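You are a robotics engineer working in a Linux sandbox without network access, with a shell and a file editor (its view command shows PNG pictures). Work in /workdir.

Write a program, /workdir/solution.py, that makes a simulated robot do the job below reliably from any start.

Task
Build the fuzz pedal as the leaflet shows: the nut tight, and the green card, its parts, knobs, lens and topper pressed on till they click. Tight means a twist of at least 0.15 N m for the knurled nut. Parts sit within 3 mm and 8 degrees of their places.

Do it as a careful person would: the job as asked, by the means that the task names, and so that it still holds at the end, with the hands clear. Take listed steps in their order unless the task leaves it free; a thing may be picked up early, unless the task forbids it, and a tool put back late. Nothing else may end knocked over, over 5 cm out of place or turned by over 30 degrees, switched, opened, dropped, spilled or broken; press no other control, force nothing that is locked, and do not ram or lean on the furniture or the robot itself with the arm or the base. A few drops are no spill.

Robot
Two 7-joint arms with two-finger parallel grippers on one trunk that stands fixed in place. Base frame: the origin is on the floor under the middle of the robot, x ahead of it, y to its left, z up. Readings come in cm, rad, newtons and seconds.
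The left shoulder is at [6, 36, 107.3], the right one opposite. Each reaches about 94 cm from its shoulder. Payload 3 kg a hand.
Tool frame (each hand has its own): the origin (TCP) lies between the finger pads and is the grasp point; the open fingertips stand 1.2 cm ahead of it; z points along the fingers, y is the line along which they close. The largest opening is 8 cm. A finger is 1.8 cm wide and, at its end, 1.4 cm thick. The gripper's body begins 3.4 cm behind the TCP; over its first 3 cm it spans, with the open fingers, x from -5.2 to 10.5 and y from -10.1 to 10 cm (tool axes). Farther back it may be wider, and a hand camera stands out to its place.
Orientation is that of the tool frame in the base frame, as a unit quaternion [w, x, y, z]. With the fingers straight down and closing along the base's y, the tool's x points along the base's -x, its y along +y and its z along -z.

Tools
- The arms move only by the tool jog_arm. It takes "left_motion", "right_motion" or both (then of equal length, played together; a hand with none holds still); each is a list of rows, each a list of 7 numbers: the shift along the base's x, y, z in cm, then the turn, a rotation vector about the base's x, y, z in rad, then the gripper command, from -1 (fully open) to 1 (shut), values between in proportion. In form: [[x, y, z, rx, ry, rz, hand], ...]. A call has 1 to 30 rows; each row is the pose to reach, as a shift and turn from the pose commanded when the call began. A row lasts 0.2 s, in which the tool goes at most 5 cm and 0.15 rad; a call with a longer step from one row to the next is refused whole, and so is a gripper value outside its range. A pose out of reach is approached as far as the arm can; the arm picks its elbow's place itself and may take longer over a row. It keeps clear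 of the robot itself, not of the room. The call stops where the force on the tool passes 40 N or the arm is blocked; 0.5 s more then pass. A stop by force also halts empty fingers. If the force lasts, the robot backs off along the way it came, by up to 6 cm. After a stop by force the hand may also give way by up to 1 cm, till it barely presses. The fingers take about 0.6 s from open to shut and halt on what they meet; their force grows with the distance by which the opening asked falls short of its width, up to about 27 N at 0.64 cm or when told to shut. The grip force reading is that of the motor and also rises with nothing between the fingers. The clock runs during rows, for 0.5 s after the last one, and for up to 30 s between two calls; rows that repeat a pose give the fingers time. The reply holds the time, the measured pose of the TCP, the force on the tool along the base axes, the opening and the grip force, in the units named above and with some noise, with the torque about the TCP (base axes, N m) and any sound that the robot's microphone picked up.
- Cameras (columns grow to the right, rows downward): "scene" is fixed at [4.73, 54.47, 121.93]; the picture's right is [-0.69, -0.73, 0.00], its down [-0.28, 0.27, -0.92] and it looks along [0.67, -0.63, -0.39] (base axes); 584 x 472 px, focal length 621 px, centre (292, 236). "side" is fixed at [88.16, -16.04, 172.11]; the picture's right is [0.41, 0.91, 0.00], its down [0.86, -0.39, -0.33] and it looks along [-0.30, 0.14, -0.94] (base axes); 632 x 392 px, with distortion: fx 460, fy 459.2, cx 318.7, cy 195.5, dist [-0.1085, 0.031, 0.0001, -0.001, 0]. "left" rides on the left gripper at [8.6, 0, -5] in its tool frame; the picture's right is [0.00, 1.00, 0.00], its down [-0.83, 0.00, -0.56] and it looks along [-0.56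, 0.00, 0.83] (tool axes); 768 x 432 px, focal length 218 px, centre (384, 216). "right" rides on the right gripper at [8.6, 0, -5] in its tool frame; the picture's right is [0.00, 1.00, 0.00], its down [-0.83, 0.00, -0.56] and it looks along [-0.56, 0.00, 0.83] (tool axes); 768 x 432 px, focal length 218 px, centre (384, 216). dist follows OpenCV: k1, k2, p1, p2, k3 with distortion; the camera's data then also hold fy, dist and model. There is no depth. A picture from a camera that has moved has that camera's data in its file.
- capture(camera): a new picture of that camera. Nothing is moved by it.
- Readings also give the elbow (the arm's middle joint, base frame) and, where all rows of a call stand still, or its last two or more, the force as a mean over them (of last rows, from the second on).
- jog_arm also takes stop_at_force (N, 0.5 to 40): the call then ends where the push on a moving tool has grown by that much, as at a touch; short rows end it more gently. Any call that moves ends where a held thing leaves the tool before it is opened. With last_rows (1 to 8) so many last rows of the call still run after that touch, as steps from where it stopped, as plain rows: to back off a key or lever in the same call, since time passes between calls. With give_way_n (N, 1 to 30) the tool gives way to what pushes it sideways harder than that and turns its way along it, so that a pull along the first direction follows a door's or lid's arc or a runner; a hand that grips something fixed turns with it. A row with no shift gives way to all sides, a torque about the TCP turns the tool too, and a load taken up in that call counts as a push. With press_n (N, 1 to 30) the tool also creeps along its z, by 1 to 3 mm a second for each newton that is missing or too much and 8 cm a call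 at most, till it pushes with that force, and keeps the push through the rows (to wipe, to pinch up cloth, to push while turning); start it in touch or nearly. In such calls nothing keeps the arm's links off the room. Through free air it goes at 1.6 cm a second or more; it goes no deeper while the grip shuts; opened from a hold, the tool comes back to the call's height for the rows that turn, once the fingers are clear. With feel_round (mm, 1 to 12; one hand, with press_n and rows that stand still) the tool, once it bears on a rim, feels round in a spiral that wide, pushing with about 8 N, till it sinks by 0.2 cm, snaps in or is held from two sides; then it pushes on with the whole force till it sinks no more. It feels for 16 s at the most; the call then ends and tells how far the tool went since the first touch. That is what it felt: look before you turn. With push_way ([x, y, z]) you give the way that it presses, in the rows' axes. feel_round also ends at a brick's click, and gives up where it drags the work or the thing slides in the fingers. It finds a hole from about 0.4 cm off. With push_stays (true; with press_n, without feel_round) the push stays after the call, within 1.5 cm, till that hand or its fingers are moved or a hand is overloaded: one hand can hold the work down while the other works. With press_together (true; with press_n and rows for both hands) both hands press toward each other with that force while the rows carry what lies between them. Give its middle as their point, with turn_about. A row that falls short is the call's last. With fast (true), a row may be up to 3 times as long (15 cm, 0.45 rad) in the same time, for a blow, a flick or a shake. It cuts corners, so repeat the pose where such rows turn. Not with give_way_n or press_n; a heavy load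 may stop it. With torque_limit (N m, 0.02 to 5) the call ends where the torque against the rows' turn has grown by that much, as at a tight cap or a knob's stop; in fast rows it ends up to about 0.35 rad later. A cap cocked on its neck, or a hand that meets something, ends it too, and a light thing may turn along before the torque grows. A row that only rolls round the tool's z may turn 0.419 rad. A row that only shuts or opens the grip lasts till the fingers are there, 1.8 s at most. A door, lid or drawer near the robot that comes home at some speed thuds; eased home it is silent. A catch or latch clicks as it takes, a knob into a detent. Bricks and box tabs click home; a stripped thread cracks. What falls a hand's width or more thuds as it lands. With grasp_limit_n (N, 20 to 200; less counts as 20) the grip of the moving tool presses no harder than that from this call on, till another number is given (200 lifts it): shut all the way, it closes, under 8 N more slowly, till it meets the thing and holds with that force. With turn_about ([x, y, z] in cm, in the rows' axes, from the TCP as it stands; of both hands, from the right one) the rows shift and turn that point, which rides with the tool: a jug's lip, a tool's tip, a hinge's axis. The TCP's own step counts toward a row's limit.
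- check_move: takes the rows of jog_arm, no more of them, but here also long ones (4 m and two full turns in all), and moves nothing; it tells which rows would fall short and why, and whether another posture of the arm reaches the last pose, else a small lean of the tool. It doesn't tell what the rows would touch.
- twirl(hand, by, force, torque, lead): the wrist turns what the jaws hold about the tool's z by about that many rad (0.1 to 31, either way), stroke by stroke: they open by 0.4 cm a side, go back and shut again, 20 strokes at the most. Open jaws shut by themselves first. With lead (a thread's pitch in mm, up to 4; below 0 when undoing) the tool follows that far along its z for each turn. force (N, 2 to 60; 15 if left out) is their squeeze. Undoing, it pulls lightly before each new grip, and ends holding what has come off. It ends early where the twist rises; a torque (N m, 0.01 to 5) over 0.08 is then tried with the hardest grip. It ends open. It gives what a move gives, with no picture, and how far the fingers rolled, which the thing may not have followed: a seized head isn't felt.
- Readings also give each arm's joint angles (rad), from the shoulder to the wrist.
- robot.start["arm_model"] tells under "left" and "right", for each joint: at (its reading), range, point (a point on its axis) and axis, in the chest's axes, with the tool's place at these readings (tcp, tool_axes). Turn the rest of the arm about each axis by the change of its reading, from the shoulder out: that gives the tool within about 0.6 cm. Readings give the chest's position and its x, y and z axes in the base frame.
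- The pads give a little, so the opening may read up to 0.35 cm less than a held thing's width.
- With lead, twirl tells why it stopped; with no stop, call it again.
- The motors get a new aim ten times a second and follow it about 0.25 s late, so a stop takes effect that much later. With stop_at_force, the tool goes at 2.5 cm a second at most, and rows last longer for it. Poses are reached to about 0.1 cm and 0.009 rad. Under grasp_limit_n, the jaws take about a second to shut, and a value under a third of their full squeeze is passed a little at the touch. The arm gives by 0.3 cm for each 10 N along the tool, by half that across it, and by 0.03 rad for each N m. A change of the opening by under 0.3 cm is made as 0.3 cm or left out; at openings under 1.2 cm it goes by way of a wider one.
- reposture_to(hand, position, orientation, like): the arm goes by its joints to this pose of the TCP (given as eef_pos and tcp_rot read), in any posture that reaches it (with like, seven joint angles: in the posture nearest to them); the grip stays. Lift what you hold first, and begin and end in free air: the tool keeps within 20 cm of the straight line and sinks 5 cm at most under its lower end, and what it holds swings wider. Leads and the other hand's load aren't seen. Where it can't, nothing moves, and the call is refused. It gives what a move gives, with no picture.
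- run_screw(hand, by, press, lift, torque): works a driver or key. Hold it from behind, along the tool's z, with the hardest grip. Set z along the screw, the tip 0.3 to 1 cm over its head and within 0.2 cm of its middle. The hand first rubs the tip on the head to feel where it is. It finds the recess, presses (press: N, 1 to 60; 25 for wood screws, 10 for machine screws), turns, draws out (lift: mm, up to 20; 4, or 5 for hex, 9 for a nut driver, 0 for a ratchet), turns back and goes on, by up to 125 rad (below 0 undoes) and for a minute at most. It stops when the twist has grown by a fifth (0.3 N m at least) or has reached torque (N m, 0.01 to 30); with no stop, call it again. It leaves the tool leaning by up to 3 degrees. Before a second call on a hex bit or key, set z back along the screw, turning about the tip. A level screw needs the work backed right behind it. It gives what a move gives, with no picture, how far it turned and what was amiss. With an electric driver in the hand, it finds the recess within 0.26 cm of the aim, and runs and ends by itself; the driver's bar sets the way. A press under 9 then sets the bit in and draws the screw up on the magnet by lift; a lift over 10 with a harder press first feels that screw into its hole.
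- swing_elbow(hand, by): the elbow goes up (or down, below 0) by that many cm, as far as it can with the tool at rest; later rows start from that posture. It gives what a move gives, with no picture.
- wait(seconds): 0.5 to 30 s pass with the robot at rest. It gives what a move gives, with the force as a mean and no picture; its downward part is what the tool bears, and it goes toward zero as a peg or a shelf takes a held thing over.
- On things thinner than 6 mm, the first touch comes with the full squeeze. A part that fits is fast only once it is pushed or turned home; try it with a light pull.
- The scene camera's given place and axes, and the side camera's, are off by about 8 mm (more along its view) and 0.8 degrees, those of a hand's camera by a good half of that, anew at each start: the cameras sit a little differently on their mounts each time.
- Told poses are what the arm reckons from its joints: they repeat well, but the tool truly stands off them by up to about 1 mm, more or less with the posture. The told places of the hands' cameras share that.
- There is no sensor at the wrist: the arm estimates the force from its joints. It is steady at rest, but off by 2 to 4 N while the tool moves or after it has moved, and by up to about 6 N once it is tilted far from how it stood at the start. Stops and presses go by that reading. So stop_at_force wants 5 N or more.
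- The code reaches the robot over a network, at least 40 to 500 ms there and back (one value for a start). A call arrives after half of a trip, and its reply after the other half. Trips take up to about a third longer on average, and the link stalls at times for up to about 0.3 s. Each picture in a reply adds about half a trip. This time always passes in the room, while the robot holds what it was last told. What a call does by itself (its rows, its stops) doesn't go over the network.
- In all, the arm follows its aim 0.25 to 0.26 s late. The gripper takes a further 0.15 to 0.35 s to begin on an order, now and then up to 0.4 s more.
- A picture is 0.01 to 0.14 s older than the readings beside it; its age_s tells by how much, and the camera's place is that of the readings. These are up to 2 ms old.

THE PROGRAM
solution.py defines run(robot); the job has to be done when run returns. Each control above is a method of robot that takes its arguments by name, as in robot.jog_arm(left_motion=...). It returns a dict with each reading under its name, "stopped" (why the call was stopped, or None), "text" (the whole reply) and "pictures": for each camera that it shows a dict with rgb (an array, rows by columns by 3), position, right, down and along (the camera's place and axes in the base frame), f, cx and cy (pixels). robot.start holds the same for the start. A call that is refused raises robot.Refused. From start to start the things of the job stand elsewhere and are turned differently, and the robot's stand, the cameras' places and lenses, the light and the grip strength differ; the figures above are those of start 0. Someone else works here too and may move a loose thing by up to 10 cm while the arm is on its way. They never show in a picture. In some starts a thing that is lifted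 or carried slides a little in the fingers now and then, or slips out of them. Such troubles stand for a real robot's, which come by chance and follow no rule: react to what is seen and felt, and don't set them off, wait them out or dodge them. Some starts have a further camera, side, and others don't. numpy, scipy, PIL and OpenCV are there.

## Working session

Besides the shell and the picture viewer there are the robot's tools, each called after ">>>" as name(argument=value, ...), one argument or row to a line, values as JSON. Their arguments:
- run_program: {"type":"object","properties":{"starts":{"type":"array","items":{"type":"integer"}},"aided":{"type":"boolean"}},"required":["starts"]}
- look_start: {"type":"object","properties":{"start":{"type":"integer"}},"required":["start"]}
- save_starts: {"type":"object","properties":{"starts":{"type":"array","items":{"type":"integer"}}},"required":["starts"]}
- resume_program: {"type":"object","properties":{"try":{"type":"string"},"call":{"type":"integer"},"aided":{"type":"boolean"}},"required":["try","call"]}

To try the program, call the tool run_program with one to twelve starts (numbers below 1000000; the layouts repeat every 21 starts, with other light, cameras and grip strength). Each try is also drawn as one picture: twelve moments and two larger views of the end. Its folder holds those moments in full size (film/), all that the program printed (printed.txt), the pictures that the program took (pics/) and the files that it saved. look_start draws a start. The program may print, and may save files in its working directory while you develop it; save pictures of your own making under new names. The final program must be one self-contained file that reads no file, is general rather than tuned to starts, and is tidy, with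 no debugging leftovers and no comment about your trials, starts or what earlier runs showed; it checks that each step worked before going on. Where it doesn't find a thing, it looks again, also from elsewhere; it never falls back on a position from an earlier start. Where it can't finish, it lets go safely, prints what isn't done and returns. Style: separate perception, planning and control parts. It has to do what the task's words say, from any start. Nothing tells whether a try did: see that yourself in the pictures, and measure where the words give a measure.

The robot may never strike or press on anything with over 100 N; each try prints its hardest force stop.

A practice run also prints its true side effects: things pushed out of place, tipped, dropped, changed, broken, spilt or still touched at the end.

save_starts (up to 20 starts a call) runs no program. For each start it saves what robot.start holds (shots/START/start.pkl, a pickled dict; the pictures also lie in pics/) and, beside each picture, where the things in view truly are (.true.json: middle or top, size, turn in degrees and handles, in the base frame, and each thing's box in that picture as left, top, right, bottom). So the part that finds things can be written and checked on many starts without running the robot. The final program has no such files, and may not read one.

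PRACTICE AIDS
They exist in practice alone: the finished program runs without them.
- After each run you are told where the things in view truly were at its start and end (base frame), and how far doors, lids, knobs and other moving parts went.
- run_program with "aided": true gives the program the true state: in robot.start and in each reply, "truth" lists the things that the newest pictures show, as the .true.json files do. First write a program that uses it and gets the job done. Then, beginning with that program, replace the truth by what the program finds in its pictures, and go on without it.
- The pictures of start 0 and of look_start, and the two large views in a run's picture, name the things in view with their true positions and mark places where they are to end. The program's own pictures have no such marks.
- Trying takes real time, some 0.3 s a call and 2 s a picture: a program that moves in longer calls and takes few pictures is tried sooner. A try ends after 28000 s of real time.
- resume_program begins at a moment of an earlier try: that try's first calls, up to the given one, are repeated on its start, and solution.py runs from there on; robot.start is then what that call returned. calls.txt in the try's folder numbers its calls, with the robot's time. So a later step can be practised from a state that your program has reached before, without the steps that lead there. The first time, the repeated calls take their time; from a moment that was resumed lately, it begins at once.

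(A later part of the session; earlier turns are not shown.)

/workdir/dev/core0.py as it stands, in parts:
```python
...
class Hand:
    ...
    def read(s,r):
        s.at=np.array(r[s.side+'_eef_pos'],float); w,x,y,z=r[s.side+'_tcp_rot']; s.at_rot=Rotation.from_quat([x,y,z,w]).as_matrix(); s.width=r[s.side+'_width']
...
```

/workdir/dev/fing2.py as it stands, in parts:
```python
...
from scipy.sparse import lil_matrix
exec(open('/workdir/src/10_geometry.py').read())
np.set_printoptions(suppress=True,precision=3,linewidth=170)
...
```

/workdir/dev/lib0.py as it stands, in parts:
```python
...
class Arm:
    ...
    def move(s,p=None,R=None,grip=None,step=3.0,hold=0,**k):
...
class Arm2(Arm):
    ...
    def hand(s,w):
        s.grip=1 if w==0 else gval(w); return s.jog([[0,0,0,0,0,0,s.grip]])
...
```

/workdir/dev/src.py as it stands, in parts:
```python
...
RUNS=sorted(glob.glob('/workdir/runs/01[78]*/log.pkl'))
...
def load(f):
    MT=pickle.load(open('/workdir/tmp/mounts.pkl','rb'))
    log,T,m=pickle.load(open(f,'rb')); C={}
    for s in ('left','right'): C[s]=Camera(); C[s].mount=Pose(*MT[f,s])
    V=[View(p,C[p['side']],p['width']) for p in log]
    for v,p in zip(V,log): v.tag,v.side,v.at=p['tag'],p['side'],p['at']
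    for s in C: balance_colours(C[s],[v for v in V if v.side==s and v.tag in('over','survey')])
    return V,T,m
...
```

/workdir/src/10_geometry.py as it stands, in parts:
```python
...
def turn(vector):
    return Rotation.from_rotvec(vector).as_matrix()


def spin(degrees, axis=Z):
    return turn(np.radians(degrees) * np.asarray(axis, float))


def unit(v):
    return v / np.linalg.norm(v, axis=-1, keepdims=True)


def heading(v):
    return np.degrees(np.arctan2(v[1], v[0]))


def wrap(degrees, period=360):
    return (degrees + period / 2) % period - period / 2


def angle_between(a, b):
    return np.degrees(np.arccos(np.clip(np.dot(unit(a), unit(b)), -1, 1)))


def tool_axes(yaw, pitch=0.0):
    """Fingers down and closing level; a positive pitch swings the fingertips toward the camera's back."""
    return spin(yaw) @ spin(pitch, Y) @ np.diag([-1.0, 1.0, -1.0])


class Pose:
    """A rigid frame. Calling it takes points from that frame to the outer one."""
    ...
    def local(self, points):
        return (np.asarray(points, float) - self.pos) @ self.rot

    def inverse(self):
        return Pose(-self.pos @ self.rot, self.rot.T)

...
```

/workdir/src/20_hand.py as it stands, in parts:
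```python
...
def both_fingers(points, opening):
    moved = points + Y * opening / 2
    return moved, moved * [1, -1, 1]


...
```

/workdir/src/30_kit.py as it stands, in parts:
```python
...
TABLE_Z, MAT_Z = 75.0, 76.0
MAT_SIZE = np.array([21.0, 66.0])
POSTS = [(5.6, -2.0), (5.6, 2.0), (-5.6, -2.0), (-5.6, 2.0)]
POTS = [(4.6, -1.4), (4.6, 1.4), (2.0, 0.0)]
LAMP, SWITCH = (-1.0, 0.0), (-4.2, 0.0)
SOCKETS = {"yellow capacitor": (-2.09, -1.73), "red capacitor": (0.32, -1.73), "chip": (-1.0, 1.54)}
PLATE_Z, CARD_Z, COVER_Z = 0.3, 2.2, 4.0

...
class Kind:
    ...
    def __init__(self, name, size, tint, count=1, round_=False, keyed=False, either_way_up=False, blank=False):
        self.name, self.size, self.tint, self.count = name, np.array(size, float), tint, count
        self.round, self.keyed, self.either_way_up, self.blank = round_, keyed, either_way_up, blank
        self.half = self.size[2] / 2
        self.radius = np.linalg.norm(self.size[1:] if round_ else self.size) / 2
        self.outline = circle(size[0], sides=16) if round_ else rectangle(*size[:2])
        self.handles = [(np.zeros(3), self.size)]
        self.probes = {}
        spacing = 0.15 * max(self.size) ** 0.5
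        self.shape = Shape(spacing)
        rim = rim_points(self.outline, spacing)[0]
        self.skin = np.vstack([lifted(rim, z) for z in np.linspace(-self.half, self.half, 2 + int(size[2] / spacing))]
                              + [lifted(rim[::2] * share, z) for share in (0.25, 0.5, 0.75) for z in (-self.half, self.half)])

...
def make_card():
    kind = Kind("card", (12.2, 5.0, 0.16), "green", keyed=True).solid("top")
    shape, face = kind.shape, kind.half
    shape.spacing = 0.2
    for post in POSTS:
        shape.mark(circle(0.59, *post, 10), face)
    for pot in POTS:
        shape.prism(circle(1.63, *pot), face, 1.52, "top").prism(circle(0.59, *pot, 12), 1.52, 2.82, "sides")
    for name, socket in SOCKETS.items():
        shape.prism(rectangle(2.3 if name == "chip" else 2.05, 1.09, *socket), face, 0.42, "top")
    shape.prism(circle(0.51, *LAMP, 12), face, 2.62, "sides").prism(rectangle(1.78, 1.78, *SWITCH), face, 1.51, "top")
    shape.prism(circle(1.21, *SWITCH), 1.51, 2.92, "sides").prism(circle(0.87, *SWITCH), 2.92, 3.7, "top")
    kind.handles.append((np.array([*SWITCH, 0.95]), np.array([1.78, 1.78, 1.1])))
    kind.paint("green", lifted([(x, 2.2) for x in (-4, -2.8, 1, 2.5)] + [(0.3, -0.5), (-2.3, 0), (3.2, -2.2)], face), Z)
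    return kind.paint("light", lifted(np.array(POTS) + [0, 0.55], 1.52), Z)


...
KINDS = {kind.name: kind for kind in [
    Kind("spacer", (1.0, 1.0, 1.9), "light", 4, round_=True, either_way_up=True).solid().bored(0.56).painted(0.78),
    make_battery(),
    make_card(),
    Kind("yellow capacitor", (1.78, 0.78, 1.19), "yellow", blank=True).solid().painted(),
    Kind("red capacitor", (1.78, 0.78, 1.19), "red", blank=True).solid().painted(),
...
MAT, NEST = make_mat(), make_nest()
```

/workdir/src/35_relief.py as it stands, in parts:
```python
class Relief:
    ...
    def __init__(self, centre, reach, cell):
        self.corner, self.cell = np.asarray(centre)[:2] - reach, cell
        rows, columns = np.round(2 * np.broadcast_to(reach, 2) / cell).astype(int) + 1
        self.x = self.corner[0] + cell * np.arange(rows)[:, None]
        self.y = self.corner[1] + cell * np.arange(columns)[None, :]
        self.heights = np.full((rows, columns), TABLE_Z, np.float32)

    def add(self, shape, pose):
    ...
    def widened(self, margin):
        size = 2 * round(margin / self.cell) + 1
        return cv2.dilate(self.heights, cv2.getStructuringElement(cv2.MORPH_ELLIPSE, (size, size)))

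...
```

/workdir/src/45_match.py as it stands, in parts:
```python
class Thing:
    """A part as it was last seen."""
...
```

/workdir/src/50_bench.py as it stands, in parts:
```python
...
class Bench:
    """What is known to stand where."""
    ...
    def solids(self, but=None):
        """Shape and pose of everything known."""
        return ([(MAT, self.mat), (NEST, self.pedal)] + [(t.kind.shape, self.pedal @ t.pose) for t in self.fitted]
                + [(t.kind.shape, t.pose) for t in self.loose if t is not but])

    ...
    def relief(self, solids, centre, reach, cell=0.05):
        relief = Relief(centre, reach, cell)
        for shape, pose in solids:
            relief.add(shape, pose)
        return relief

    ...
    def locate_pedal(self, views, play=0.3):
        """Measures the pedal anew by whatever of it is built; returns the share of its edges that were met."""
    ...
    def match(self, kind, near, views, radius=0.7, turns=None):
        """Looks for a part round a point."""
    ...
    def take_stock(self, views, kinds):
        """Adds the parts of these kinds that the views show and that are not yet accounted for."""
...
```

```bash
cd /workdir; python3 - <<'E'
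import pickle,collections,re,numpy as np
o=pickle.load(open('runs/019_start3/scan.pkl','rb'))
T=collections.defaultdict(str)
for side,aims,t,_ in o:
    if side!='right': continue
    m=re.search(r'short: row (\d+)',t); x,y=aims[0][:2]; p=aims[1][4]
    if m:
        r=int(m.group(1)); j=re.search(r'joint ([\d, ]+) at',t); s=f"{aims[max(r-2,0)][3]:4d}" if r>2 else '   X'; s+=('j'+j.group(1).replace(', ','') if j else 'r').ljust(4)
    else: s=f"{aims[-1][3]:4d}    "
    T[x,y]+=s+('|' if aims[-1][3]<0 else '')
print('pitch -32 / 0 / 25 / 51')
for k,v in T.items(): print(k,'%4.0f'%np.degrees(np.arctan2(k[1]+36,k[0]-6)),v)
print([t for _,_,t,_ in o if 'joint' not in t and 'every' not in t][:2])
E
```

```text
pitch -32 / 0 / 25 / 51
(37, 10)   56  180j27  -90j27 | 180j7  -105j7  | 180j7  -180j56 | 240    -240    |
(37, -10)   40  180j27 -120j27 | 180j7  -135j7  | 240    -240    | 180j5  -120j5  |
(37, -30)   11  180j27  -90j56 | 240    -165j7  | 180j46 -240    | 180j5  -150j5  |
(37, -45)  -16  240    -105j56 | 240    -240    | 180j467-180j27 | 150j5  -180j5  |
(46, 10)   49  180j27  -90j27 | 180j7  -105j7  | 180j7  -135j7  | 180j67 -240    |
(46, -10)   33  180j27 -120j27 | 180j7  -135j7  | 240    -240    | 195r   -135j5  |
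(46, -30)    9  180j27  -75j56 | 240    -165j7  | 240    -240    | 180j6  -150j5  |
(46, -45)  -13  240     -90j56 | 240    -240    | 240    -240    | 150j5  -180j5  |
(56, 10)   43  180j27  -90j27 | 180j7  -105j7  | 180j7  -135j7  |   Xr      Xr   |
(56, -10)   27  180j27 -120j27 | 180j7  -135j7  | 240    -240    | 240    -240    |
(56, -30)    7  180j27 -150j27 | 180j7  -150j7  | 240    -240    | 180j6  -165j5  |
(56, -45)  -10  240    -165j27 | 240    -240    | 240    -240    | 165j5  -180j27 |
(66, 10)   37  135r    -60j7  | 180j7  -105j7  |   Xr      Xr   |   Xr      Xr   |
(66, -10)   23  180j27 -120j27 | 180j7  -135j7  | 180j7  -150j7  |   Xr      Xr   |
(66, -30)    6  180j27 -135j27 | 180j7  -150j7  | 240    -240    | 180j67 -180j27 |
(66, -45)   -9  180j27 -150j27 | 240    -165j7  | 240    -240    | 240    -180j6  |
(76, 10)   33    Xr      Xr   |   Xr      Xr   |   Xr      Xr   |   Xr      Xr   |
(76, -10)   20  135r    -90j7  | 180j7  -120j7  |   Xr      Xr   |   Xr      Xr   |
(76, -30)    5  150r   -120j27 | 180j7  -135j7  | 240    -165j7  |   Xr      Xr   |
(76, -45)   -7  135r   -135j7  | 180j27 -150j7  | 240    -240    |   Xr      Xr   |
['left hand would fall short: row 2, 3, 11, 12, 13, 14, 15 (row 2: the arm is stretched; short by 0.2 cm and 0.157 rad; another posture of the arm reaches the last pose)', 'left hand would fall short: row 2, 3, 4, 5, 6, 7, 8, 9, 10, 11, 12, 13, 14, 15, 16, 17, 18 (row 2: the arm is stretched; short by 0.2 cm and 0.157 rad; another posture of the arm reaches the last pose)']
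```

```bash
cd /workdir
python3 - <<'E'
import re
p='src/10_geometry.py'; s=open(p).read()
s=s.replace('''def tool_axes(yaw, pitch=0.0):
    """Fingers down and closing level; a positive pitch swings the fingertips toward the camera's back."""''','''@lru_cache(maxsize=4096)
def tool_axes(yaw, pitch=0.0):
    """Fingers down and closing level; a positive pitch raises the hand's camera."""''')
open(p,'w').write(s)
p='src/30_kit.py'; s=open(p).read()
s=s.replace('''        self.handles = [(np.zeros(3), self.size)]
''','').replace('''    kind.handles.append((np.array([*SWITCH, 0.95]), np.array([1.78, 1.78, 1.1])))
''','')
s=s.replace('''PLATE_Z, CARD_Z, COVER_Z = 0.3, 2.2, 4.0''','''PLATE_Z, CARD_Z, COVER_Z = 0.3, 2.2, 4.0''')
s+='''

class Seat:
    """A place in the pedal. Its heights are those of the part's underside.

    The part meets the pedal at entry, sinks to rest by itself, and, if it clicks, is pressed on to home.
    It is let go at release; feel is how widely (mm) the hand may have to feel round for the way in.
    """

    def __init__(self, name, place, entry, rest, home=None, release=None, feel=3):
        self.kind, self.place, self.feel = KINDS[name], place, feel
        self.entry, self.rest, self.home, self.release = entry, rest, home, release or rest

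    def pose(self, height):
        return Pose([*self.place, height + self.kind.half])


SEATS = ([Seat("spacer", post, 2.75, PLATE_Z, feel=4) for post in POSTS]
         + [Seat("battery", (-0.1, 0), 0.95, PLATE_Z), Seat("card", (0, 0), 2.75, 2.3, CARD_Z)]
         + [Seat(name, socket, 2.7, 2.5, 2.36, feel=2) for name, socket in SOCKETS.items()]
         + [Seat("cover", (0, 0), 0.72, PLATE_Z, feel=4), Seat("washer", SWITCH, 6.0, COVER_Z, release=4.3),
            Seat("nut", SWITCH, 6.0, 4.9, 4.3)]
         + [Seat("knob", pot, 5.1, 4.3, 4.1) for pot in POTS]
         + [Seat("topper", SWITCH, 6.0, 5.5, 5.3), Seat("lens", LAMP, 4.9, 4.1, COVER_Z)])
'''
open(p,'w').write(s)
E
cat > src/60_room.py <<'E'
# ---------------------------------------------------------------------------
# Planning. An aim is a pose of the hand: x, y, z, yaw and pitch.
# ---------------------------------------------------------------------------

def tool_pose(aim):
    return Pose(aim[:3], tool_axes(*aim[3:]))


def raised(aim, by):
    return aim + [0, 0, by, 0, 0]


def steps_along(way, shift, degrees):
    """Aims along a way, its first one left out, that lie no more than a shift and a turn apart."""
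    aims = []
    for a, b in zip(way, way[1:]):
        count = np.ceil(max(np.linalg.norm(b[:3] - a[:3]) / shift, np.linalg.norm(b[3:] - a[3:]) / degrees, 1))
        aims += list(np.linspace(a, b, int(count) + 1)[1:])
    return aims


def strain(side, aim):
    """How hard an aim is on an arm: nought in the middle of its range, infinite beyond its ends."""
    axis = tool_axes(*aim[3:])[:, 2]
    wrist = aim[:3] - 20.7 * axis - SHOULDERS[side]
    along = wrist @ axis
    stretch = np.hypot(np.linalg.norm(wrist - along * axis) - 8.8, along)
    twist = abs(aim[3] - heading(aim[:3] - SHOULDERS[side]) - (18 if side == "right" else -18)) / 148
    return np.inf if stretch > 70.5 or twist > 1 else max(0.0, stretch - 66) / 5 + twist ** 4


def windings(side, aim):
    """The aim with each yaw, a full turn apart, at which the arm reaches it; and the strain."""
    aims = [np.array([*aim[:3], wrap(aim[3]) + more, aim[4]]) for more in (-360, 0, 360) if abs(wrap(aim[3]) + more) < 230]
    return [(aim, cost) for aim in aims if (cost := strain(side, aim)) < np.inf]


@lru_cache(maxsize=64)
def finger_sweep(*openings):
    return np.vstack([points for opening in openings for points in both_fingers(FINGER_SKIN, opening)])


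class Room:
    """The space that is free for the hand. The fingers may reach into the one part that is being handled."""

    FINGER_MARGINS, BODY_MARGINS, PRICES = (0.3, 0.15, 0.05), (0.8, 0.4, 0.2), (0.0, 0.4, 1.2)
    GAP = 0.1

    def __init__(self, bench, thing=None):
        self.mat, self.known = bench.mat, {}
        reach = np.array([19, 52])
        self.fine = bench.relief(bench.solids(but=thing), self.mat.pos, reach)
        self.others = bench.relief(bench.solids(but=thing), self.mat.pos, reach, 0.2)
        self.coarse = bench.relief(bench.solids(), self.mat.pos, reach, 0.2)
        self.for_fingers = [self.fine.widened(margin) for margin in self.FINGER_MARGINS]
        self.for_body = [self.coarse.widened(margin) for margin in self.BODY_MARGINS]
        self.back = BACK_X
        if thing:
            self.back = max(BACK_X, self.mat.local(thing.pose(thing.kind.skin))[:, 0].max() + 0.2)

    def backdrop(self, points):
        """A bound on the height of what stands behind the mat: the leaflet, and other things to its left."""
        x, y, _ = self.mat.local(points).T
        slope = TABLE_Z + 2.75 * (x - self.back)
        return np.minimum(np.where(y < 11, slope, (x > BACK_X + 2) * np.maximum(slope - 11, TABLE_Z + 8)), TABLE_Z + 30)

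    def floors(self, aim, *openings):
        """For each width of margin, the lowest height of the aim at which the hand is clear at these openings."""
        key = (*np.round(aim[:2], 2), round(wrap(aim[3]), 1), round(aim[4], 1), *np.round(openings, 2))
        if key not in self.known:
            tool = Pose([*aim[:2], 0], tool_axes(*aim[3:]))
            fingers, body = tool(finger_sweep(*key[4:])), tool(BODY_SKIN)
            floors = np.maximum(self.fine.lifts(fingers, self.for_fingers), self.coarse.lifts(body, self.for_body))
            both = np.vstack([fingers[::2], body])
            if self.mat.local(both)[:, 0].max() > BACK_X - 0.5:
                floors = np.maximum(floors, [(self.backdrop(both + margin * self.mat.rot[:, 0]) - both[:, 2]).max()
                                             for margin in self.FINGER_MARGINS])
            self.known[key] = floors + self.GAP
        return self.known[key]

    def price(self, aim, *openings):
        """What the tightness of an aim costs; infinite if the hand has no room."""
        return next((price for price, floor in zip(self.PRICES, self.floors(aim, *openings)) if floor < aim[2] + 1e-3), np.inf)

    def route(self, start, end, opening, load=()):
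        """A way between two aims that leads over everything, with a load given as points in the tool's frame."""
        points = np.vstack([finger_sweep(round(opening, 1))[::3], BODY_SKIN, np.reshape(load, (-1, 3))])
        heights, ways = self.others.widened(1.0), []
        for limit in (np.inf, 2.0, -5.0):  # drawing back first lets the hand turn away from the leaflet
            drawn = [aim - [*self.mat.rot[:, 0], 0, 0] * np.maximum(self.mat.local(aim[:3])[0] - limit, 0) for aim in (start, end)]
            way, cruise = [start, *drawn, end], 0.0
            for aim in [start] + steps_along(way, 1.2, 5.0):
                swept = Pose([*aim[:2], 0], tool_axes(*aim[3:]))(points)
                under = np.maximum(self.others.at(swept, heights), self.backdrop(swept + 0.3 * self.mat.rot[:, 0]))
                cruise = max(cruise, (under - swept[:, 2]).max() + 1.0)
            way = [start] + [raised(aim, max(0, cruise - aim[2])) for aim in way] + [end]
            length = np.linalg.norm(np.diff(np.array(way)[:, :3], axis=0), axis=1).sum()
            ways.append((length + 2 * cruise, [b for a, b in zip(way, way[1:]) if np.abs(b - a).max() > 1e-6] or [end]))
        return min(ways, key=lambda way: way[0])[1]

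    @cached_property
    def elbow_room(self):
        """For each cell, how far it lies from anything that is not bare mat."""
        bare = np.abs(self.others.heights - MAT_Z) < 0.05
        return cv2.distanceTransform(bare.astype(np.uint8), cv2.DIST_L2, 5) * self.others.cell
E
python3 - <<'E'
p='/workdir/src/35_relief.py'; s=open(p).read()
s=s[:s.index('    def at(')]+'''    def cells(self, points):
        cells = ((points[..., :2] - self.corner) / self.cell + 0.5).astype(np.int32)
        rows, columns = self.heights.shape
        return np.clip(cells[..., 0], 0, rows - 1), np.clip(cells[..., 1], 0, columns - 1)

    def at(self, points, heights=None):
        return (self.heights if heights is None else heights)[self.cells(points)]

    def lifts(self, points, maps):
        """For each of some maps like this one, how far the points have to rise to lie above it."""
        cells = self.cells(points)
        return np.array([(heights[cells] - points[:, 2]).max() for heights in maps])
'''
s=s.replace('''        self.x = self.corner[0] + cell * np.arange(rows)[:, None]
        self.y = self.corner[1] + cell * np.arange(columns)[None, :]
''','')
open(p,'w').write(s)
p='/workdir/src/30_kit.py'; s=open(p).read()
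s=s.replace('''MAT_SIZE = np.array([21.0, 66.0])
''','''MAT_SIZE = np.array([21.0, 66.0])
BACK_X = 13.2  # from the mat's middle to where the leaflet may begin
''')
open(p,'w').write(s)
E
cat > src/65_moves.py <<'E'
PAD_HALF, PAD_FROM, PAD_TO, PAD_AIM = 0.87, -0.55, 1.15, 0.45
LEVEL_PITCHES = (0, -10, 10, -20, 20, -27, -32)
STEEP_PITCHES = (-32, -25, -15, 35, 45, 51)


def levelled(kind, rot):
    """The turn into which a part falls from this one when it is let go on a level top."""
    axis = 2 if kind.round else np.abs(rot[2]).argmax()
    now = rot[:, axis]
    if kind.round and abs(now[2]) < np.cos(np.arctan2(kind.size[0], kind.size[2])):
        then = unit(now * [1, 1, 0])
    else:
        then = Z * np.sign(now[2])
    return turn(unit(np.cross(now, then) + 1e-12) * np.radians(angle_between(now, then))) @ rot


def degrees_apart(first, second):
    return np.degrees(np.arccos(np.clip((np.trace(first @ second.T) - 1) / 2, -1, 1)))


def uprightness(kind, rot):
    return abs(rot[2, 2]) if kind.either_way_up else rot[2, 2]


def closing_yaws(thing):
    """Yaws at which the hand may close on a part, each with the angle by which the pads miss its faces."""
    kind, rot = thing.kind, thing.pose.rot
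    if kind.round and abs(rot[2, 2]) > 0.99:
        return [(wrap(kind.keyed * thing.pose.yaw + yaw), 0.0) for yaw in range(0, 360, 15)]
    normals = [rot[:, 2], unit(np.cross(rot[:, 2], Z))] if kind.round else list(rot.T)
    normals = [normal for normal in normals if abs(normal[2]) < 0.6]
    yaws = [heading(normal) + side for normal in normals for side in (-90, 90)] + list(range(-180, 180, 15))
    return [(wrap(yaw), min(90 - abs(angle_between(tool_axes(yaw)[:, 1], normal) - 90) for normal in normals)) for yaw in yaws]


class Grip:
    """A way to take a part; contacts holds, for each pad, the points of the part that it may meet."""

    def __init__(self, thing, aim, width, opening, contacts, price):
        self.thing, self.aim, self.width, self.opening, self.contacts, self.price = thing, aim, width, opening, contacts, price
        self.release = max(width + 0.45, 1.3)
        tool = tool_pose(aim)
        self.held = tool.inverse() @ thing.pose
        self.depth = min(np.min([PAD_HALF - np.abs(x), PAD_TO - z, z - PAD_FROM], axis=0).max()
                         for x, _, z in (tool.local(points).T for points in contacts))
        off_middle = np.linalg.norm(self.held.pos - PAD_AIM * Z)
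        self.cost = price + 4 * max(0, 0.6 - self.depth) + 0.6 * off_middle if self.depth > 0.12 else np.inf

    def higher(self, by):
        return Grip(self.thing, raised(self.aim, by), self.width, self.opening, self.contacts, self.price) if by > 0 else self

    def putting(self, middle, yaw, pitch):
        """The aim that brings the part's middle to a point."""
        return np.array([*(middle - tool_axes(yaw, pitch) @ self.held.pos), yaw, pitch])


class Move:
    """Taking a part and putting it on a seat, or else on the mat; outcome is where it should then be."""

    def __init__(self, cost, side, grip, pick, put, outcome, seat=None):
        self.cost, self.side, self.grip, self.pick, self.put = cost, side, grip, pick, put
        self.outcome, self.seat = outcome, seat


class Planner:
    """Finds the moves that bring a loose part on toward its seat."""

    EASY = 2.5

    def __init__(self, bench, thing, seat, side):
        self.room, self.pedal, self.thing, self.seat = Room(bench, thing), bench.pedal, thing, seat
        self.changes = {other: 0.0 if other == side else 0.4 for other in SHOULDERS}

    def moves(self):
        """The best first: on to the seat or a step toward upright, unless shifting the part first does better."""
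        direct = self.onward(self.thing)
        best = direct[0].cost if direct else np.inf
        if best < self.EASY:
            yield from direct[:12]
        yield from self.shifts(lambda outcome: self.prospect(outcome) < best - 1)
        yield from direct[:25]
        yield from self.shifts(lambda outcome: np.linalg.norm(outcome.pos - self.thing.pose.pos) > 3)

    def onward(self, thing):
        kind, rot = thing.kind, thing.pose.rot
        if degrees_apart(rot, levelled(kind, rot)) > 7:
            return []
        return self.fits(thing) if uprightness(kind, rot) > 0.9 else self.quarter_turns(thing)

    def prospect(self, pose):
        """The cost of the move that would follow from a pose."""
        return min((move.cost for move in self.onward(Thing(self.thing.kind, pose))), default=np.inf)

    def grips(self, thing, pitches, misfit, offsets):
        """The grips for which there is room, with the pads shifted along the hand's heading by each of the offsets."""
        skin = thing.pose(thing.kind.skin)
        for yaw, missed in closing_yaws(thing):
            across = skin @ tool_axes(yaw)[:, 1]
            width = np.ptp(across)
            if missed > misfit or width > 7:
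                continue
            contacts = skin[across > across.max() - 0.06], skin[across < across.min() + 0.06]
            for pitch, offset in product(pitches, offsets):
                aim = np.array([*(thing.pose(np.zeros(3)) + offset * spin(yaw)[:, 0] - PAD_AIM * tool_axes(yaw, pitch)[:, 2]), yaw, pitch])
                options = [Grip(thing, raised(aim, max(0, floor - aim[2])), width, opening, contacts, price + narrow + missed / 20)
                           for opening, narrow in ((min(width + 1.1, 8), 0), (max(width + 0.6, 1.3), 0.4))
                           for floor, price in zip(self.room.floors(aim, width, opening), Room.PRICES) if floor < aim[2] + 3]
                if options and (grip := min(options, key=lambda grip: grip.cost)).cost < np.inf:
                    yield grip

    def arms(self, aim):
        return [(side, wound, cost + change) for side, change in self.changes.items() for wound, cost in windings(side, aim)]

    def fits(self, thing):
        kind, moves, best = thing.kind, [], np.inf
        target = self.pedal @ self.seat.pose(self.seat.release)
        offsets = (0, -0.3, 0.3) if kind.round else np.arange(-4, 5) * 0.15
        for cost, grip in sorted(((grip.cost + 0.05 * abs(grip.aim[4]), grip)
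                                  for grip in self.grips(thing, LEVEL_PITCHES, 7, offsets)), key=lambda pair: pair[0]):
            if cost > best + 1.5:
                break
            yaw, pitch = grip.aim[3:]
            if kind.round and not kind.keyed:
                yaws = target.yaw + np.arange(0, 360, 15)
            else:
                yaws = yaw - thing.pose.yaw + target.yaw + np.array([0] if kind.keyed else [0, 180])
            for put_yaw in yaws if self.arms(grip.aim) else ():
                put = grip.putting(target.pos, put_yaw, pitch)
                lifts = np.maximum(self.room.floors(put, grip.width, grip.release) - put[2], 0)
                price, lift = min((grip.higher(lift).cost - grip.cost + price, lift) for lift, price in zip(lifts, Room.PRICES))
                if price == np.inf:
                    continue
                final, outcome = grip.higher(lift), Pose(target.pos, spin(put_yaw - yaw) @ thing.pose.rot)
                for side, pick, effort in self.arms(final.aim):
                    for end, more in windings(side, raised(put, lift)):
                        total = cost + price + effort + more + 0.002 * abs(end[3] - pick[3])
                        moves.append(Move(total, side, final, pick, end, outcome, self.seat))
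                        best = min(best, total)
        return sorted(moves, key=lambda move: move.cost)

    def quarter_turns(self, thing):
        """Moves that tip a part by a quarter turn toward upright and leave it on the mat."""
        kind, rot, options = thing.kind, levelled(thing.kind, thing.pose.rot), []
        for grip in self.grips(thing, STEEP_PITCHES, 7, np.arange(-10, 11) * 0.1):
            yaw, pitch = grip.aim[3:]
            after = spin(90 if pitch < 0 else -90, tool_axes(yaw)[:, 1]) @ rot
            if uprightness(kind, after) > uprightness(kind, rot) + 0.5:
                options += [(grip, other, after) for other in STEEP_PITCHES if other * pitch < 0]
        return sorted(self.set_downs(thing, options), key=lambda move: move.cost)

    def shifts(self, suits):
        """Moves that leave the part level on a free piece of the mat, where it suits."""
        thing, options = self.thing, []
        after = levelled(thing.kind, thing.pose.rot)
        lean = Rotation.from_matrix(after @ thing.pose.rot.T).as_rotvec(degrees=True)
        for grip in self.grips(thing, LEVEL_PITCHES, 50, np.arange(-3, 4) * 0.25):
            grip.cost += 0.02 * abs(grip.aim[4])
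            options.append((grip, float(np.clip(round(grip.aim[4] + lean @ tool_axes(grip.aim[3])[:, 1]), -32, 51)), after))
        return self.set_downs(thing, options, suits)

    def set_downs(self, thing, options, suits=None):
        """Moves on to the mat, from options that each hold a grip, the pitch at the release and the part's turn after it."""
        kind, ranked, tried = thing.kind, [], set()
        for grip, pitch, after in options:
            tool = tool_axes(grip.aim[3], pitch)
            rot = tool @ grip.held.rot
            height, resting = (-(kind.skin @ r[2]).min() for r in (rot, after))
            hand_low = -(np.vstack([FINGER_SKIN, BODY_SKIN]) @ tool[2]).min()
            drop = max(0, hand_low + Room.GAP - height + (tool @ grip.held.pos)[2])
            tipping = np.degrees(np.arctan2(np.ptp(kind.skin @ after.T @ spin(grip.aim[3])[:, 0]) / 2, resting))
            unsteady = degrees_apart(rot, after) / tipping
            if drop < 0.3 and unsteady < 0.6:
                ranked += [(grip.cost + 3 * drop + 2 * unsteady + effort, side, pick, grip, pitch, after, height + drop, resting)
                           for side, pick, effort in self.arms(grip.aim)]
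        for cost, side, pick, grip, pitch, after, height, resting in sorted(ranked, key=lambda option: option[0]):
            if (key := (side, round(pick[3]), pick[4] < 0)) in tried or len(tried) > 5:
                continue
            tried.add(key)
            asked = 0
            for more, spot, put in self.spots(thing, side, pick, grip, pitch, height):
                outcome = Pose(spot + resting * Z, spin(put[3] - pick[3]) @ after)
                if suits is None or suits(outcome):
                    yield Move(cost + more, side, grip, pick, put, outcome)
                    break
                if (asked := asked + 1) > 12 // len(tried):
                    break

    def spots(self, thing, side, pick, grip, pitch, height):
        """Bare spots on the mat where the hand can let go of a part, the roomiest and nearest first."""
        room, radius = self.room, thing.kind.radius
        spots = room.mat([(x, y, 0) for x in np.arange(-7.5, 7, 1.5) for y in np.arange(-30, 31, 1.5)])
        spare = room.others.at(spots, room.elbow_room) - radius
        costs = (0.3 * np.maximum(3.2 - spare, 0) + 0.01 * np.linalg.norm(spots - thing.pose.pos, axis=1)
                 + 0.01 * np.linalg.norm(spots - self.pedal([-6, 0, 0]), axis=1))
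        options = [(cost + 0.002 * abs(by), spot, by) for cost, spot in zip(costs[spare > 0.3], spots[spare > 0.3])
                   for by in range(-180, 181, 30)]
        offered = []
        for cost, spot, by in sorted(options, key=lambda option: option[0]):
            put = grip.putting(spot + (height + 0.01) * Z, pick[3] + by, pitch)
            if any(by == other and np.linalg.norm(spot - place) < 5 for place, other in offered):
                continue
            if (effort := strain(side, put)) < 0.8 and room.price(put, grip.width, grip.release + 0.4) == 0:
                offered.append((spot, by))
                yield cost + effort, spot, put
E
cat > dev/t_plan.py <<'E'
exec(open('/workdir/dev/src.py').read())
import os
def bench_of(f):
    c=f[:-8]+'/bench.pkl'
    if not os.path.exists(c):
        V,T,m=load(f); S=[v for v in V if v.tag=='survey']
        mat,met=fit(MAT,Pose(m),S,(1,1,0,0,0,2),(12,8,5,3,2)); B=Bench(mat); B.locate_pedal(S); B.take_stock(S,KINDS.values())
        N=[v for v in V if v.tag[:2]=='na' or v.tag[:2]=='ne']
        L=[(t if t.kind.radius>5 else B.match(t.kind,t.pose.pos,N+S)) for t in B.loose]
        pickle.dump((mat.pos,mat.rot,B.pedal.pos,B.pedal.rot,[(t.kind.name,t.pose.pos,t.pose.rot,t.score) for t in L]),open(c,'wb'))
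    a,b,p,q,L=pickle.load(open(c,'rb')); B=Bench(Pose(a,b)); B.pedal=Pose(p,q); B.loose=[Thing(KINDS[n],Pose(x,r),s) for n,x,r,s in L]
    return B
def show(B,m):
    g=m.grip; L=lambda a:f"({B.mat.local(a[:3])[0]:.1f},{B.mat.local(a[:3])[1]:.1f},{a[2]-76:.2f} {a[3]:.0f} {a[4]:.0f})"
    return f"{'FIT' if m.seat else 'mat'} {m.side[0]} c{m.cost:.1f} d{g.depth:.2f} p{g.price:.1f} w{g.width:.1f}+{g.opening-g.width:.1f} h({g.held.pos[0]:.2f},{g.held.pos[2]:.2f}) {L(m.pick)}>{L(m.put)}"
if __name__=='__main__':
  for f in [f for f in RUNS if any(f[-10:-8].endswith(a) for a in sys.argv[1:] if a[0]!='-')]:
    B=bench_of(f); side='left'; out=f[-10:-8]+f' mat {B.mat.pos[:2].round(0)}'; T0=time.time()
    for seat in SEATS:
        c=[t for t in B.loose if t.kind is seat.kind]
        if not c: out+=f'\n  no {seat.kind.name}'; continue
        th=c[0]; line=f'\n {seat.kind.name[:6]} {B.mat.local(th.pose.pos).round(1)} t{th.pose.tilt:.0f}'; odd=False
        for k in range(5):
            t0=time.time(); m=next(Planner(B,th,seat,side).moves(),None)
            if m is None: line+=' NONE'; odd=True; break
            line+=('\n       ' if k else ' ')+show(B,m)+f' {time.time()-t0:.1f}s'; side=m.side; th.pose=m.outcome; odd|=m.cost>3.5 or k>1
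            if m.seat: break
        if odd or '-v' in sys.argv: out+=line
        B.loose.remove(th); B.fitted.append(Thing(seat.kind,seat.pose(seat.home or seat.rest)))
    print(out,f'\n  {time.time()-T0:.0f}s',flush=True)
E
python3 dev/t_plan.py 42 -v
```

```text
42 mat [64. -7.]
 spacer [-1.6 36.7 -0. ] t0 FIT l c1.2 d0.82 p0.0 w1.0+1.1 h(0.01,0.51) (-1.7,36.7,0.50 0 -10)>(5.5,-2.2,1.75 -0 -10) 3.5s
 spacer [-5.4 34.4 -0. ] t0 FIT l c0.8 d0.81 p0.0 w1.0+1.1 h(0.00,0.45) (-5.4,34.4,0.43 -90 0)>(5.6,1.8,1.70 -45 0) 2.0s
 spacer [11.4 33.6 -0.5] t90 mat l c2.5 d0.40 p0.0 w1.0+1.1 h(0.52,0.92) (11.4,33.7,0.59 17 -27)>(-3.0,-9.0,1.60 17 -27) 4.0s
       mat r c2.5 d0.36 p0.0 w1.0+1.1 h(0.13,1.22) (-3.5,-9.2,1.60 17 -32)>(-5.3,-11.3,1.68 47 51) 21.0s
       FIT r c0.4 d0.81 p0.0 w1.0+1.1 h(0.00,0.45) (-6.0,-12.0,1.40 -15 0)>(-5.6,-2.2,1.70 -15 0) 3.7s
 spacer [11.1 19.8 -0. ] t0 mat l c2.0 d0.57 p0.0 w1.0+1.1 h(0.39,1.52) (10.9,19.8,1.55 -15 -20)>(-1.6,-9.0,2.52 -15 -20) 4.9s
       FIT r c0.8 d0.81 p0.0 w1.0+1.1 h(0.00,0.45) (-1.5,-9.0,1.40 45 0)>(-5.6,1.8,1.70 45 0) 3.4s
 batter [ 8.2 27.9  0.9] t0 FIT l c1.0 d0.73 p0.0 w4.6+1.1 h(0.00,1.07) (8.2,27.9,1.94 9 0)>(-0.1,-0.2,2.22 -90 0) 0.5s
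 card [-0. 19.  1.] t0 FIT l c0.0 d0.78 p0.0 w5.0+1.1 h(0.00,0.45) (-0.0,19.0,1.48 0 0)>(-0.0,-0.2,2.83 -0 0) 0.2s
 yellow [-10.4 -18.    0.4] t90 mat r c2.4 d0.43 p0.0 w1.8+1.1 h(-0.37,1.39) (-9.7,-18.4,1.55 -35 51)>(-6.9,-12.9,1.63 -35 -32) 0.8s
       FIT r c0.7 d0.81 p0.0 w1.8+1.1 h(-0.45,0.92) (-6.4,-13.2,1.52 -35 0)>(-2.1,-2.4,4.02 90 0) 0.6s
 red ca [  3.6 -27.8   0.4] t90 mat r c0.7 d0.58 p0.0 w1.2+1.1 h(0.00,0.96) (3.6,-27.8,1.32 -24 0)>(-0.0,-21.0,1.36 -24 0) 3.1s
       mat r c2.1 d0.39 p0.0 w1.8+1.1 h(-0.31,1.47) (0.4,-20.1,1.55 66 51)>(-3.4,-11.4,1.73 66 -32) 0.9s
       mat r c0.3 d0.82 p0.0 w1.8+1.1 h(0.00,0.72) (-3.0,-10.5,1.32 66 0)>(-6.0,-13.5,1.33 66 0) 3.5s
       FIT r c5.0 d0.13 p0.0 w0.8+1.1 h(0.61,1.68) (-6.0,-13.5,2.38 -24 -20)>(0.3,-1.9,4.88 -0 -20) 14.3s
 chip [  7.7 -24.9   0.4] t0 mat r c1.0 d0.63 p0.4 w0.8+1.1 h(0.00,0.92) (7.7,-24.9,1.32 28 0)>(-4.5,-9.0,1.33 28 0) 2.0s
       FIT r c1.7 d0.43 p0.0 w2.0+1.1 h(0.60,1.12) (-4.2,-9.5,1.52 -62 0)>(-1.0,1.9,4.02 90 0) 0.5s
 cover [-1.   9.9  1.9] t0 FIT r c0.9 d0.61 p0.0 w5.8+1.1 h(0.00,0.45) (-1.0,9.9,2.33 177 0)>(-0.0,-0.2,2.60 -0 0) 0.3s
 washer [  5.7 -21.6   1. ] t0 FIT r c1.0 d0.42 p0.0 w2.4+1.1 h(0.00,0.88) (5.7,-21.6,1.87 45 0)>(-4.2,-0.2,5.32 45 0) 1.8s
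 nut [ -8.  -31.4   0.4] t0 FIT r c0.4 d0.57 p0.0 w2.6+1.1 h(0.00,0.97) (-8.0,-31.4,1.32 30 0)>(-4.2,-0.2,6.26 30 0) 0.8s
 knob [  9.6 -29.6   0.7] t0 FIT r c1.4 d0.78 p0.0 w1.8+1.1 h(-0.23,0.86) (9.2,-29.4,1.45 -26 -10)>(4.9,-1.8,5.84 150 -10) 0.5s
 knob [ -0.1 -15.1   0.7] t0 FIT r c0.1 d0.81 p0.0 w1.8+1.1 h(0.00,0.66) (-0.1,-15.1,1.32 65 0)>(4.6,1.2,5.69 60 0) 0.6s
 knob [-11.8 -24.9  -0.1] t90 mat r c1.2 d0.65 p0.0 w1.9+1.1 h(-0.16,0.95) (-12.5,-24.9,0.60 -2 -32)>(-5.7,-9.6,1.57 -62 51) 0.9s
       FIT r c0.1 d0.77 p0.0 w1.8+1.1 h(0.00,0.58) (-6.0,-9.0,1.32 43 0)>(2.0,-0.2,5.62 15 0) 0.5s
 topper [ -7.1 -25.5   0.5] t0 FIT r c0.2 d0.77 p0.0 w2.2+1.1 h(0.00,0.86) (-7.1,-25.5,1.32 30 0)>(-4.2,-0.2,6.87 30 0) 1.1s
 lens [ -2.8 -30.1   0.5] t0 FIT r c0.2 d0.81 p0.0 w1.3+1.1 h(0.00,0.84) (-2.8,-30.1,1.32 30 0)>(-1.0,-0.2,5.46 30 0) 1.4s 
  77s
```

```bash
cd /workdir; python3 - <<'E'
p='src/30_kit.py'; s=open(p).read()
s=s.replace('''SOCKETS = {"yellow capacitor": (-2.09, -1.73), "red capacitor": (0.32, -1.73), "chip": (-1.0, 1.54)}''','''SOCKETS = {"red capacitor": (0.32, -1.73), "yellow capacitor": (-2.09, -1.73), "chip": (-1.0, 1.54)}''')
open(p,'w').write(s)
p='src/65_moves.py'; s=open(p).read()
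s=s.replace("np.arange(-4, 5) * 0.15","(0, -0.1, 0.1, -0.2, 0.2, -0.35, 0.35, -0.5, 0.5)")
open(p,'w').write(s)
E
python3 -m cProfile -s tottime dev/t_plan.py 42 2>&1 | cut -c1-150 | head -32; python3 -c "
exec(open('/workdir/dev/src.py').read()); print(FINGER_SKIN.shape,BODY_SKIN.shape)"
```

```text
42 mat [64. -7.]
 spacer [11.4 33.6 -0.5] t90 mat l c2.5 d0.40 p0.0 w1.0+1.1 h(0.52,0.92) (11.4,33.7,0.59 17 -27)>(-3.0,-9.0,1.60 17 -27) 3.9s
       mat r c2.5 d0.36 p0.0 w1.0+1.1 h(0.13,1.22) (-3.5,-9.2,1.60 17 -32)>(-5.3,-11.3,1.68 47 51) 22.4s
       FIT r c0.4 d0.81 p0.0 w1.0+1.1 h(0.00,0.45) (-6.0,-12.0,1.40 -15 0)>(-5.6,-2.2,1.70 -15 0) 4.0s
 red ca [  3.6 -27.8   0.4] t90 mat r c1.1 d0.58 p0.0 w1.2+1.1 h(0.00,0.96) (3.6,-27.8,1.32 -24 0)>(-0.0,-21.0,1.36 -24 0) 3.2s
       mat r c2.1 d0.39 p0.0 w1.8+1.1 h(-0.31,1.47) (0.4,-20.1,1.55 66 51)>(-3.4,-11.4,1.73 66 -32) 1.0s
       FIT r c0.4 d0.82 p0.0 w1.8+1.1 h(-0.35,0.92) (-3.1,-10.8,1.52 66 0)>(0.3,-2.3,4.02 90 0) 0.7s 
  64s
         52862087 function calls (52665103 primitive calls) in 64.438 seconds

   Ordered by: internal time

   ncalls  tottime  percall  cumtime  percall filename:lineno(function)
   168924    5.577    0.000   12.669    0.000 35_relief.py:34(lifts)
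  1240828    4.855    0.000    5.033    0.000 10_geometry.py:50(local)
  1587897    4.612    0.000   13.954    0.000 65_moves.py:44(<genexpr>)
  3078261    4.205    0.000    4.205    0.000 {method 'reduce' of 'numpy.ufunc' objects}
   764631    3.741    0.000    3.877    0.000 10_geometry.py:44(__call__)
   169184    3.298    0.000    6.110    0.000 35_relief.py:26(cells)
   203249    2.903    0.000   26.961    0.000 60_room.py:67(floors)
   309891    2.338    0.000    3.917    0.000 60_room.py:22(strain)
   529299    2.003    0.000   22.893    0.000 65_moves.py:39(__init__)
    97626    1.818    0.000    3.117    0.000 60_room.py:61(backdrop)
   392353    1.578    0.000    2.077    0.000 _methods.py:98(_clip)
   848683    1.523    0.000    2.683    0.000 _linalg.py:2623(norm)
  1058634    1.280    0.000    3.897    0.000 fromnumeric.py:69(_wrapreduction)
    41441    1.204    0.000   38.356    0.001 65_moves.py:94(grips)
   420466    1.185    0.000    1.185    0.000 {built-in method builtins.round}
   529299    0.970    0.000    1.275    0.000 10_geometry.py:53(inverse)
   210754    0.948    0.000    0.948    0.000 10_geometry.py:8(turn)
   236921    0.943    0.000    5.209    0.000 60_room.py:32(windings)
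   529872    0.886    0.000    2.203    0.000 10_geometry.py:47(__matmul__)
(576, 3) (1174, 3)
```

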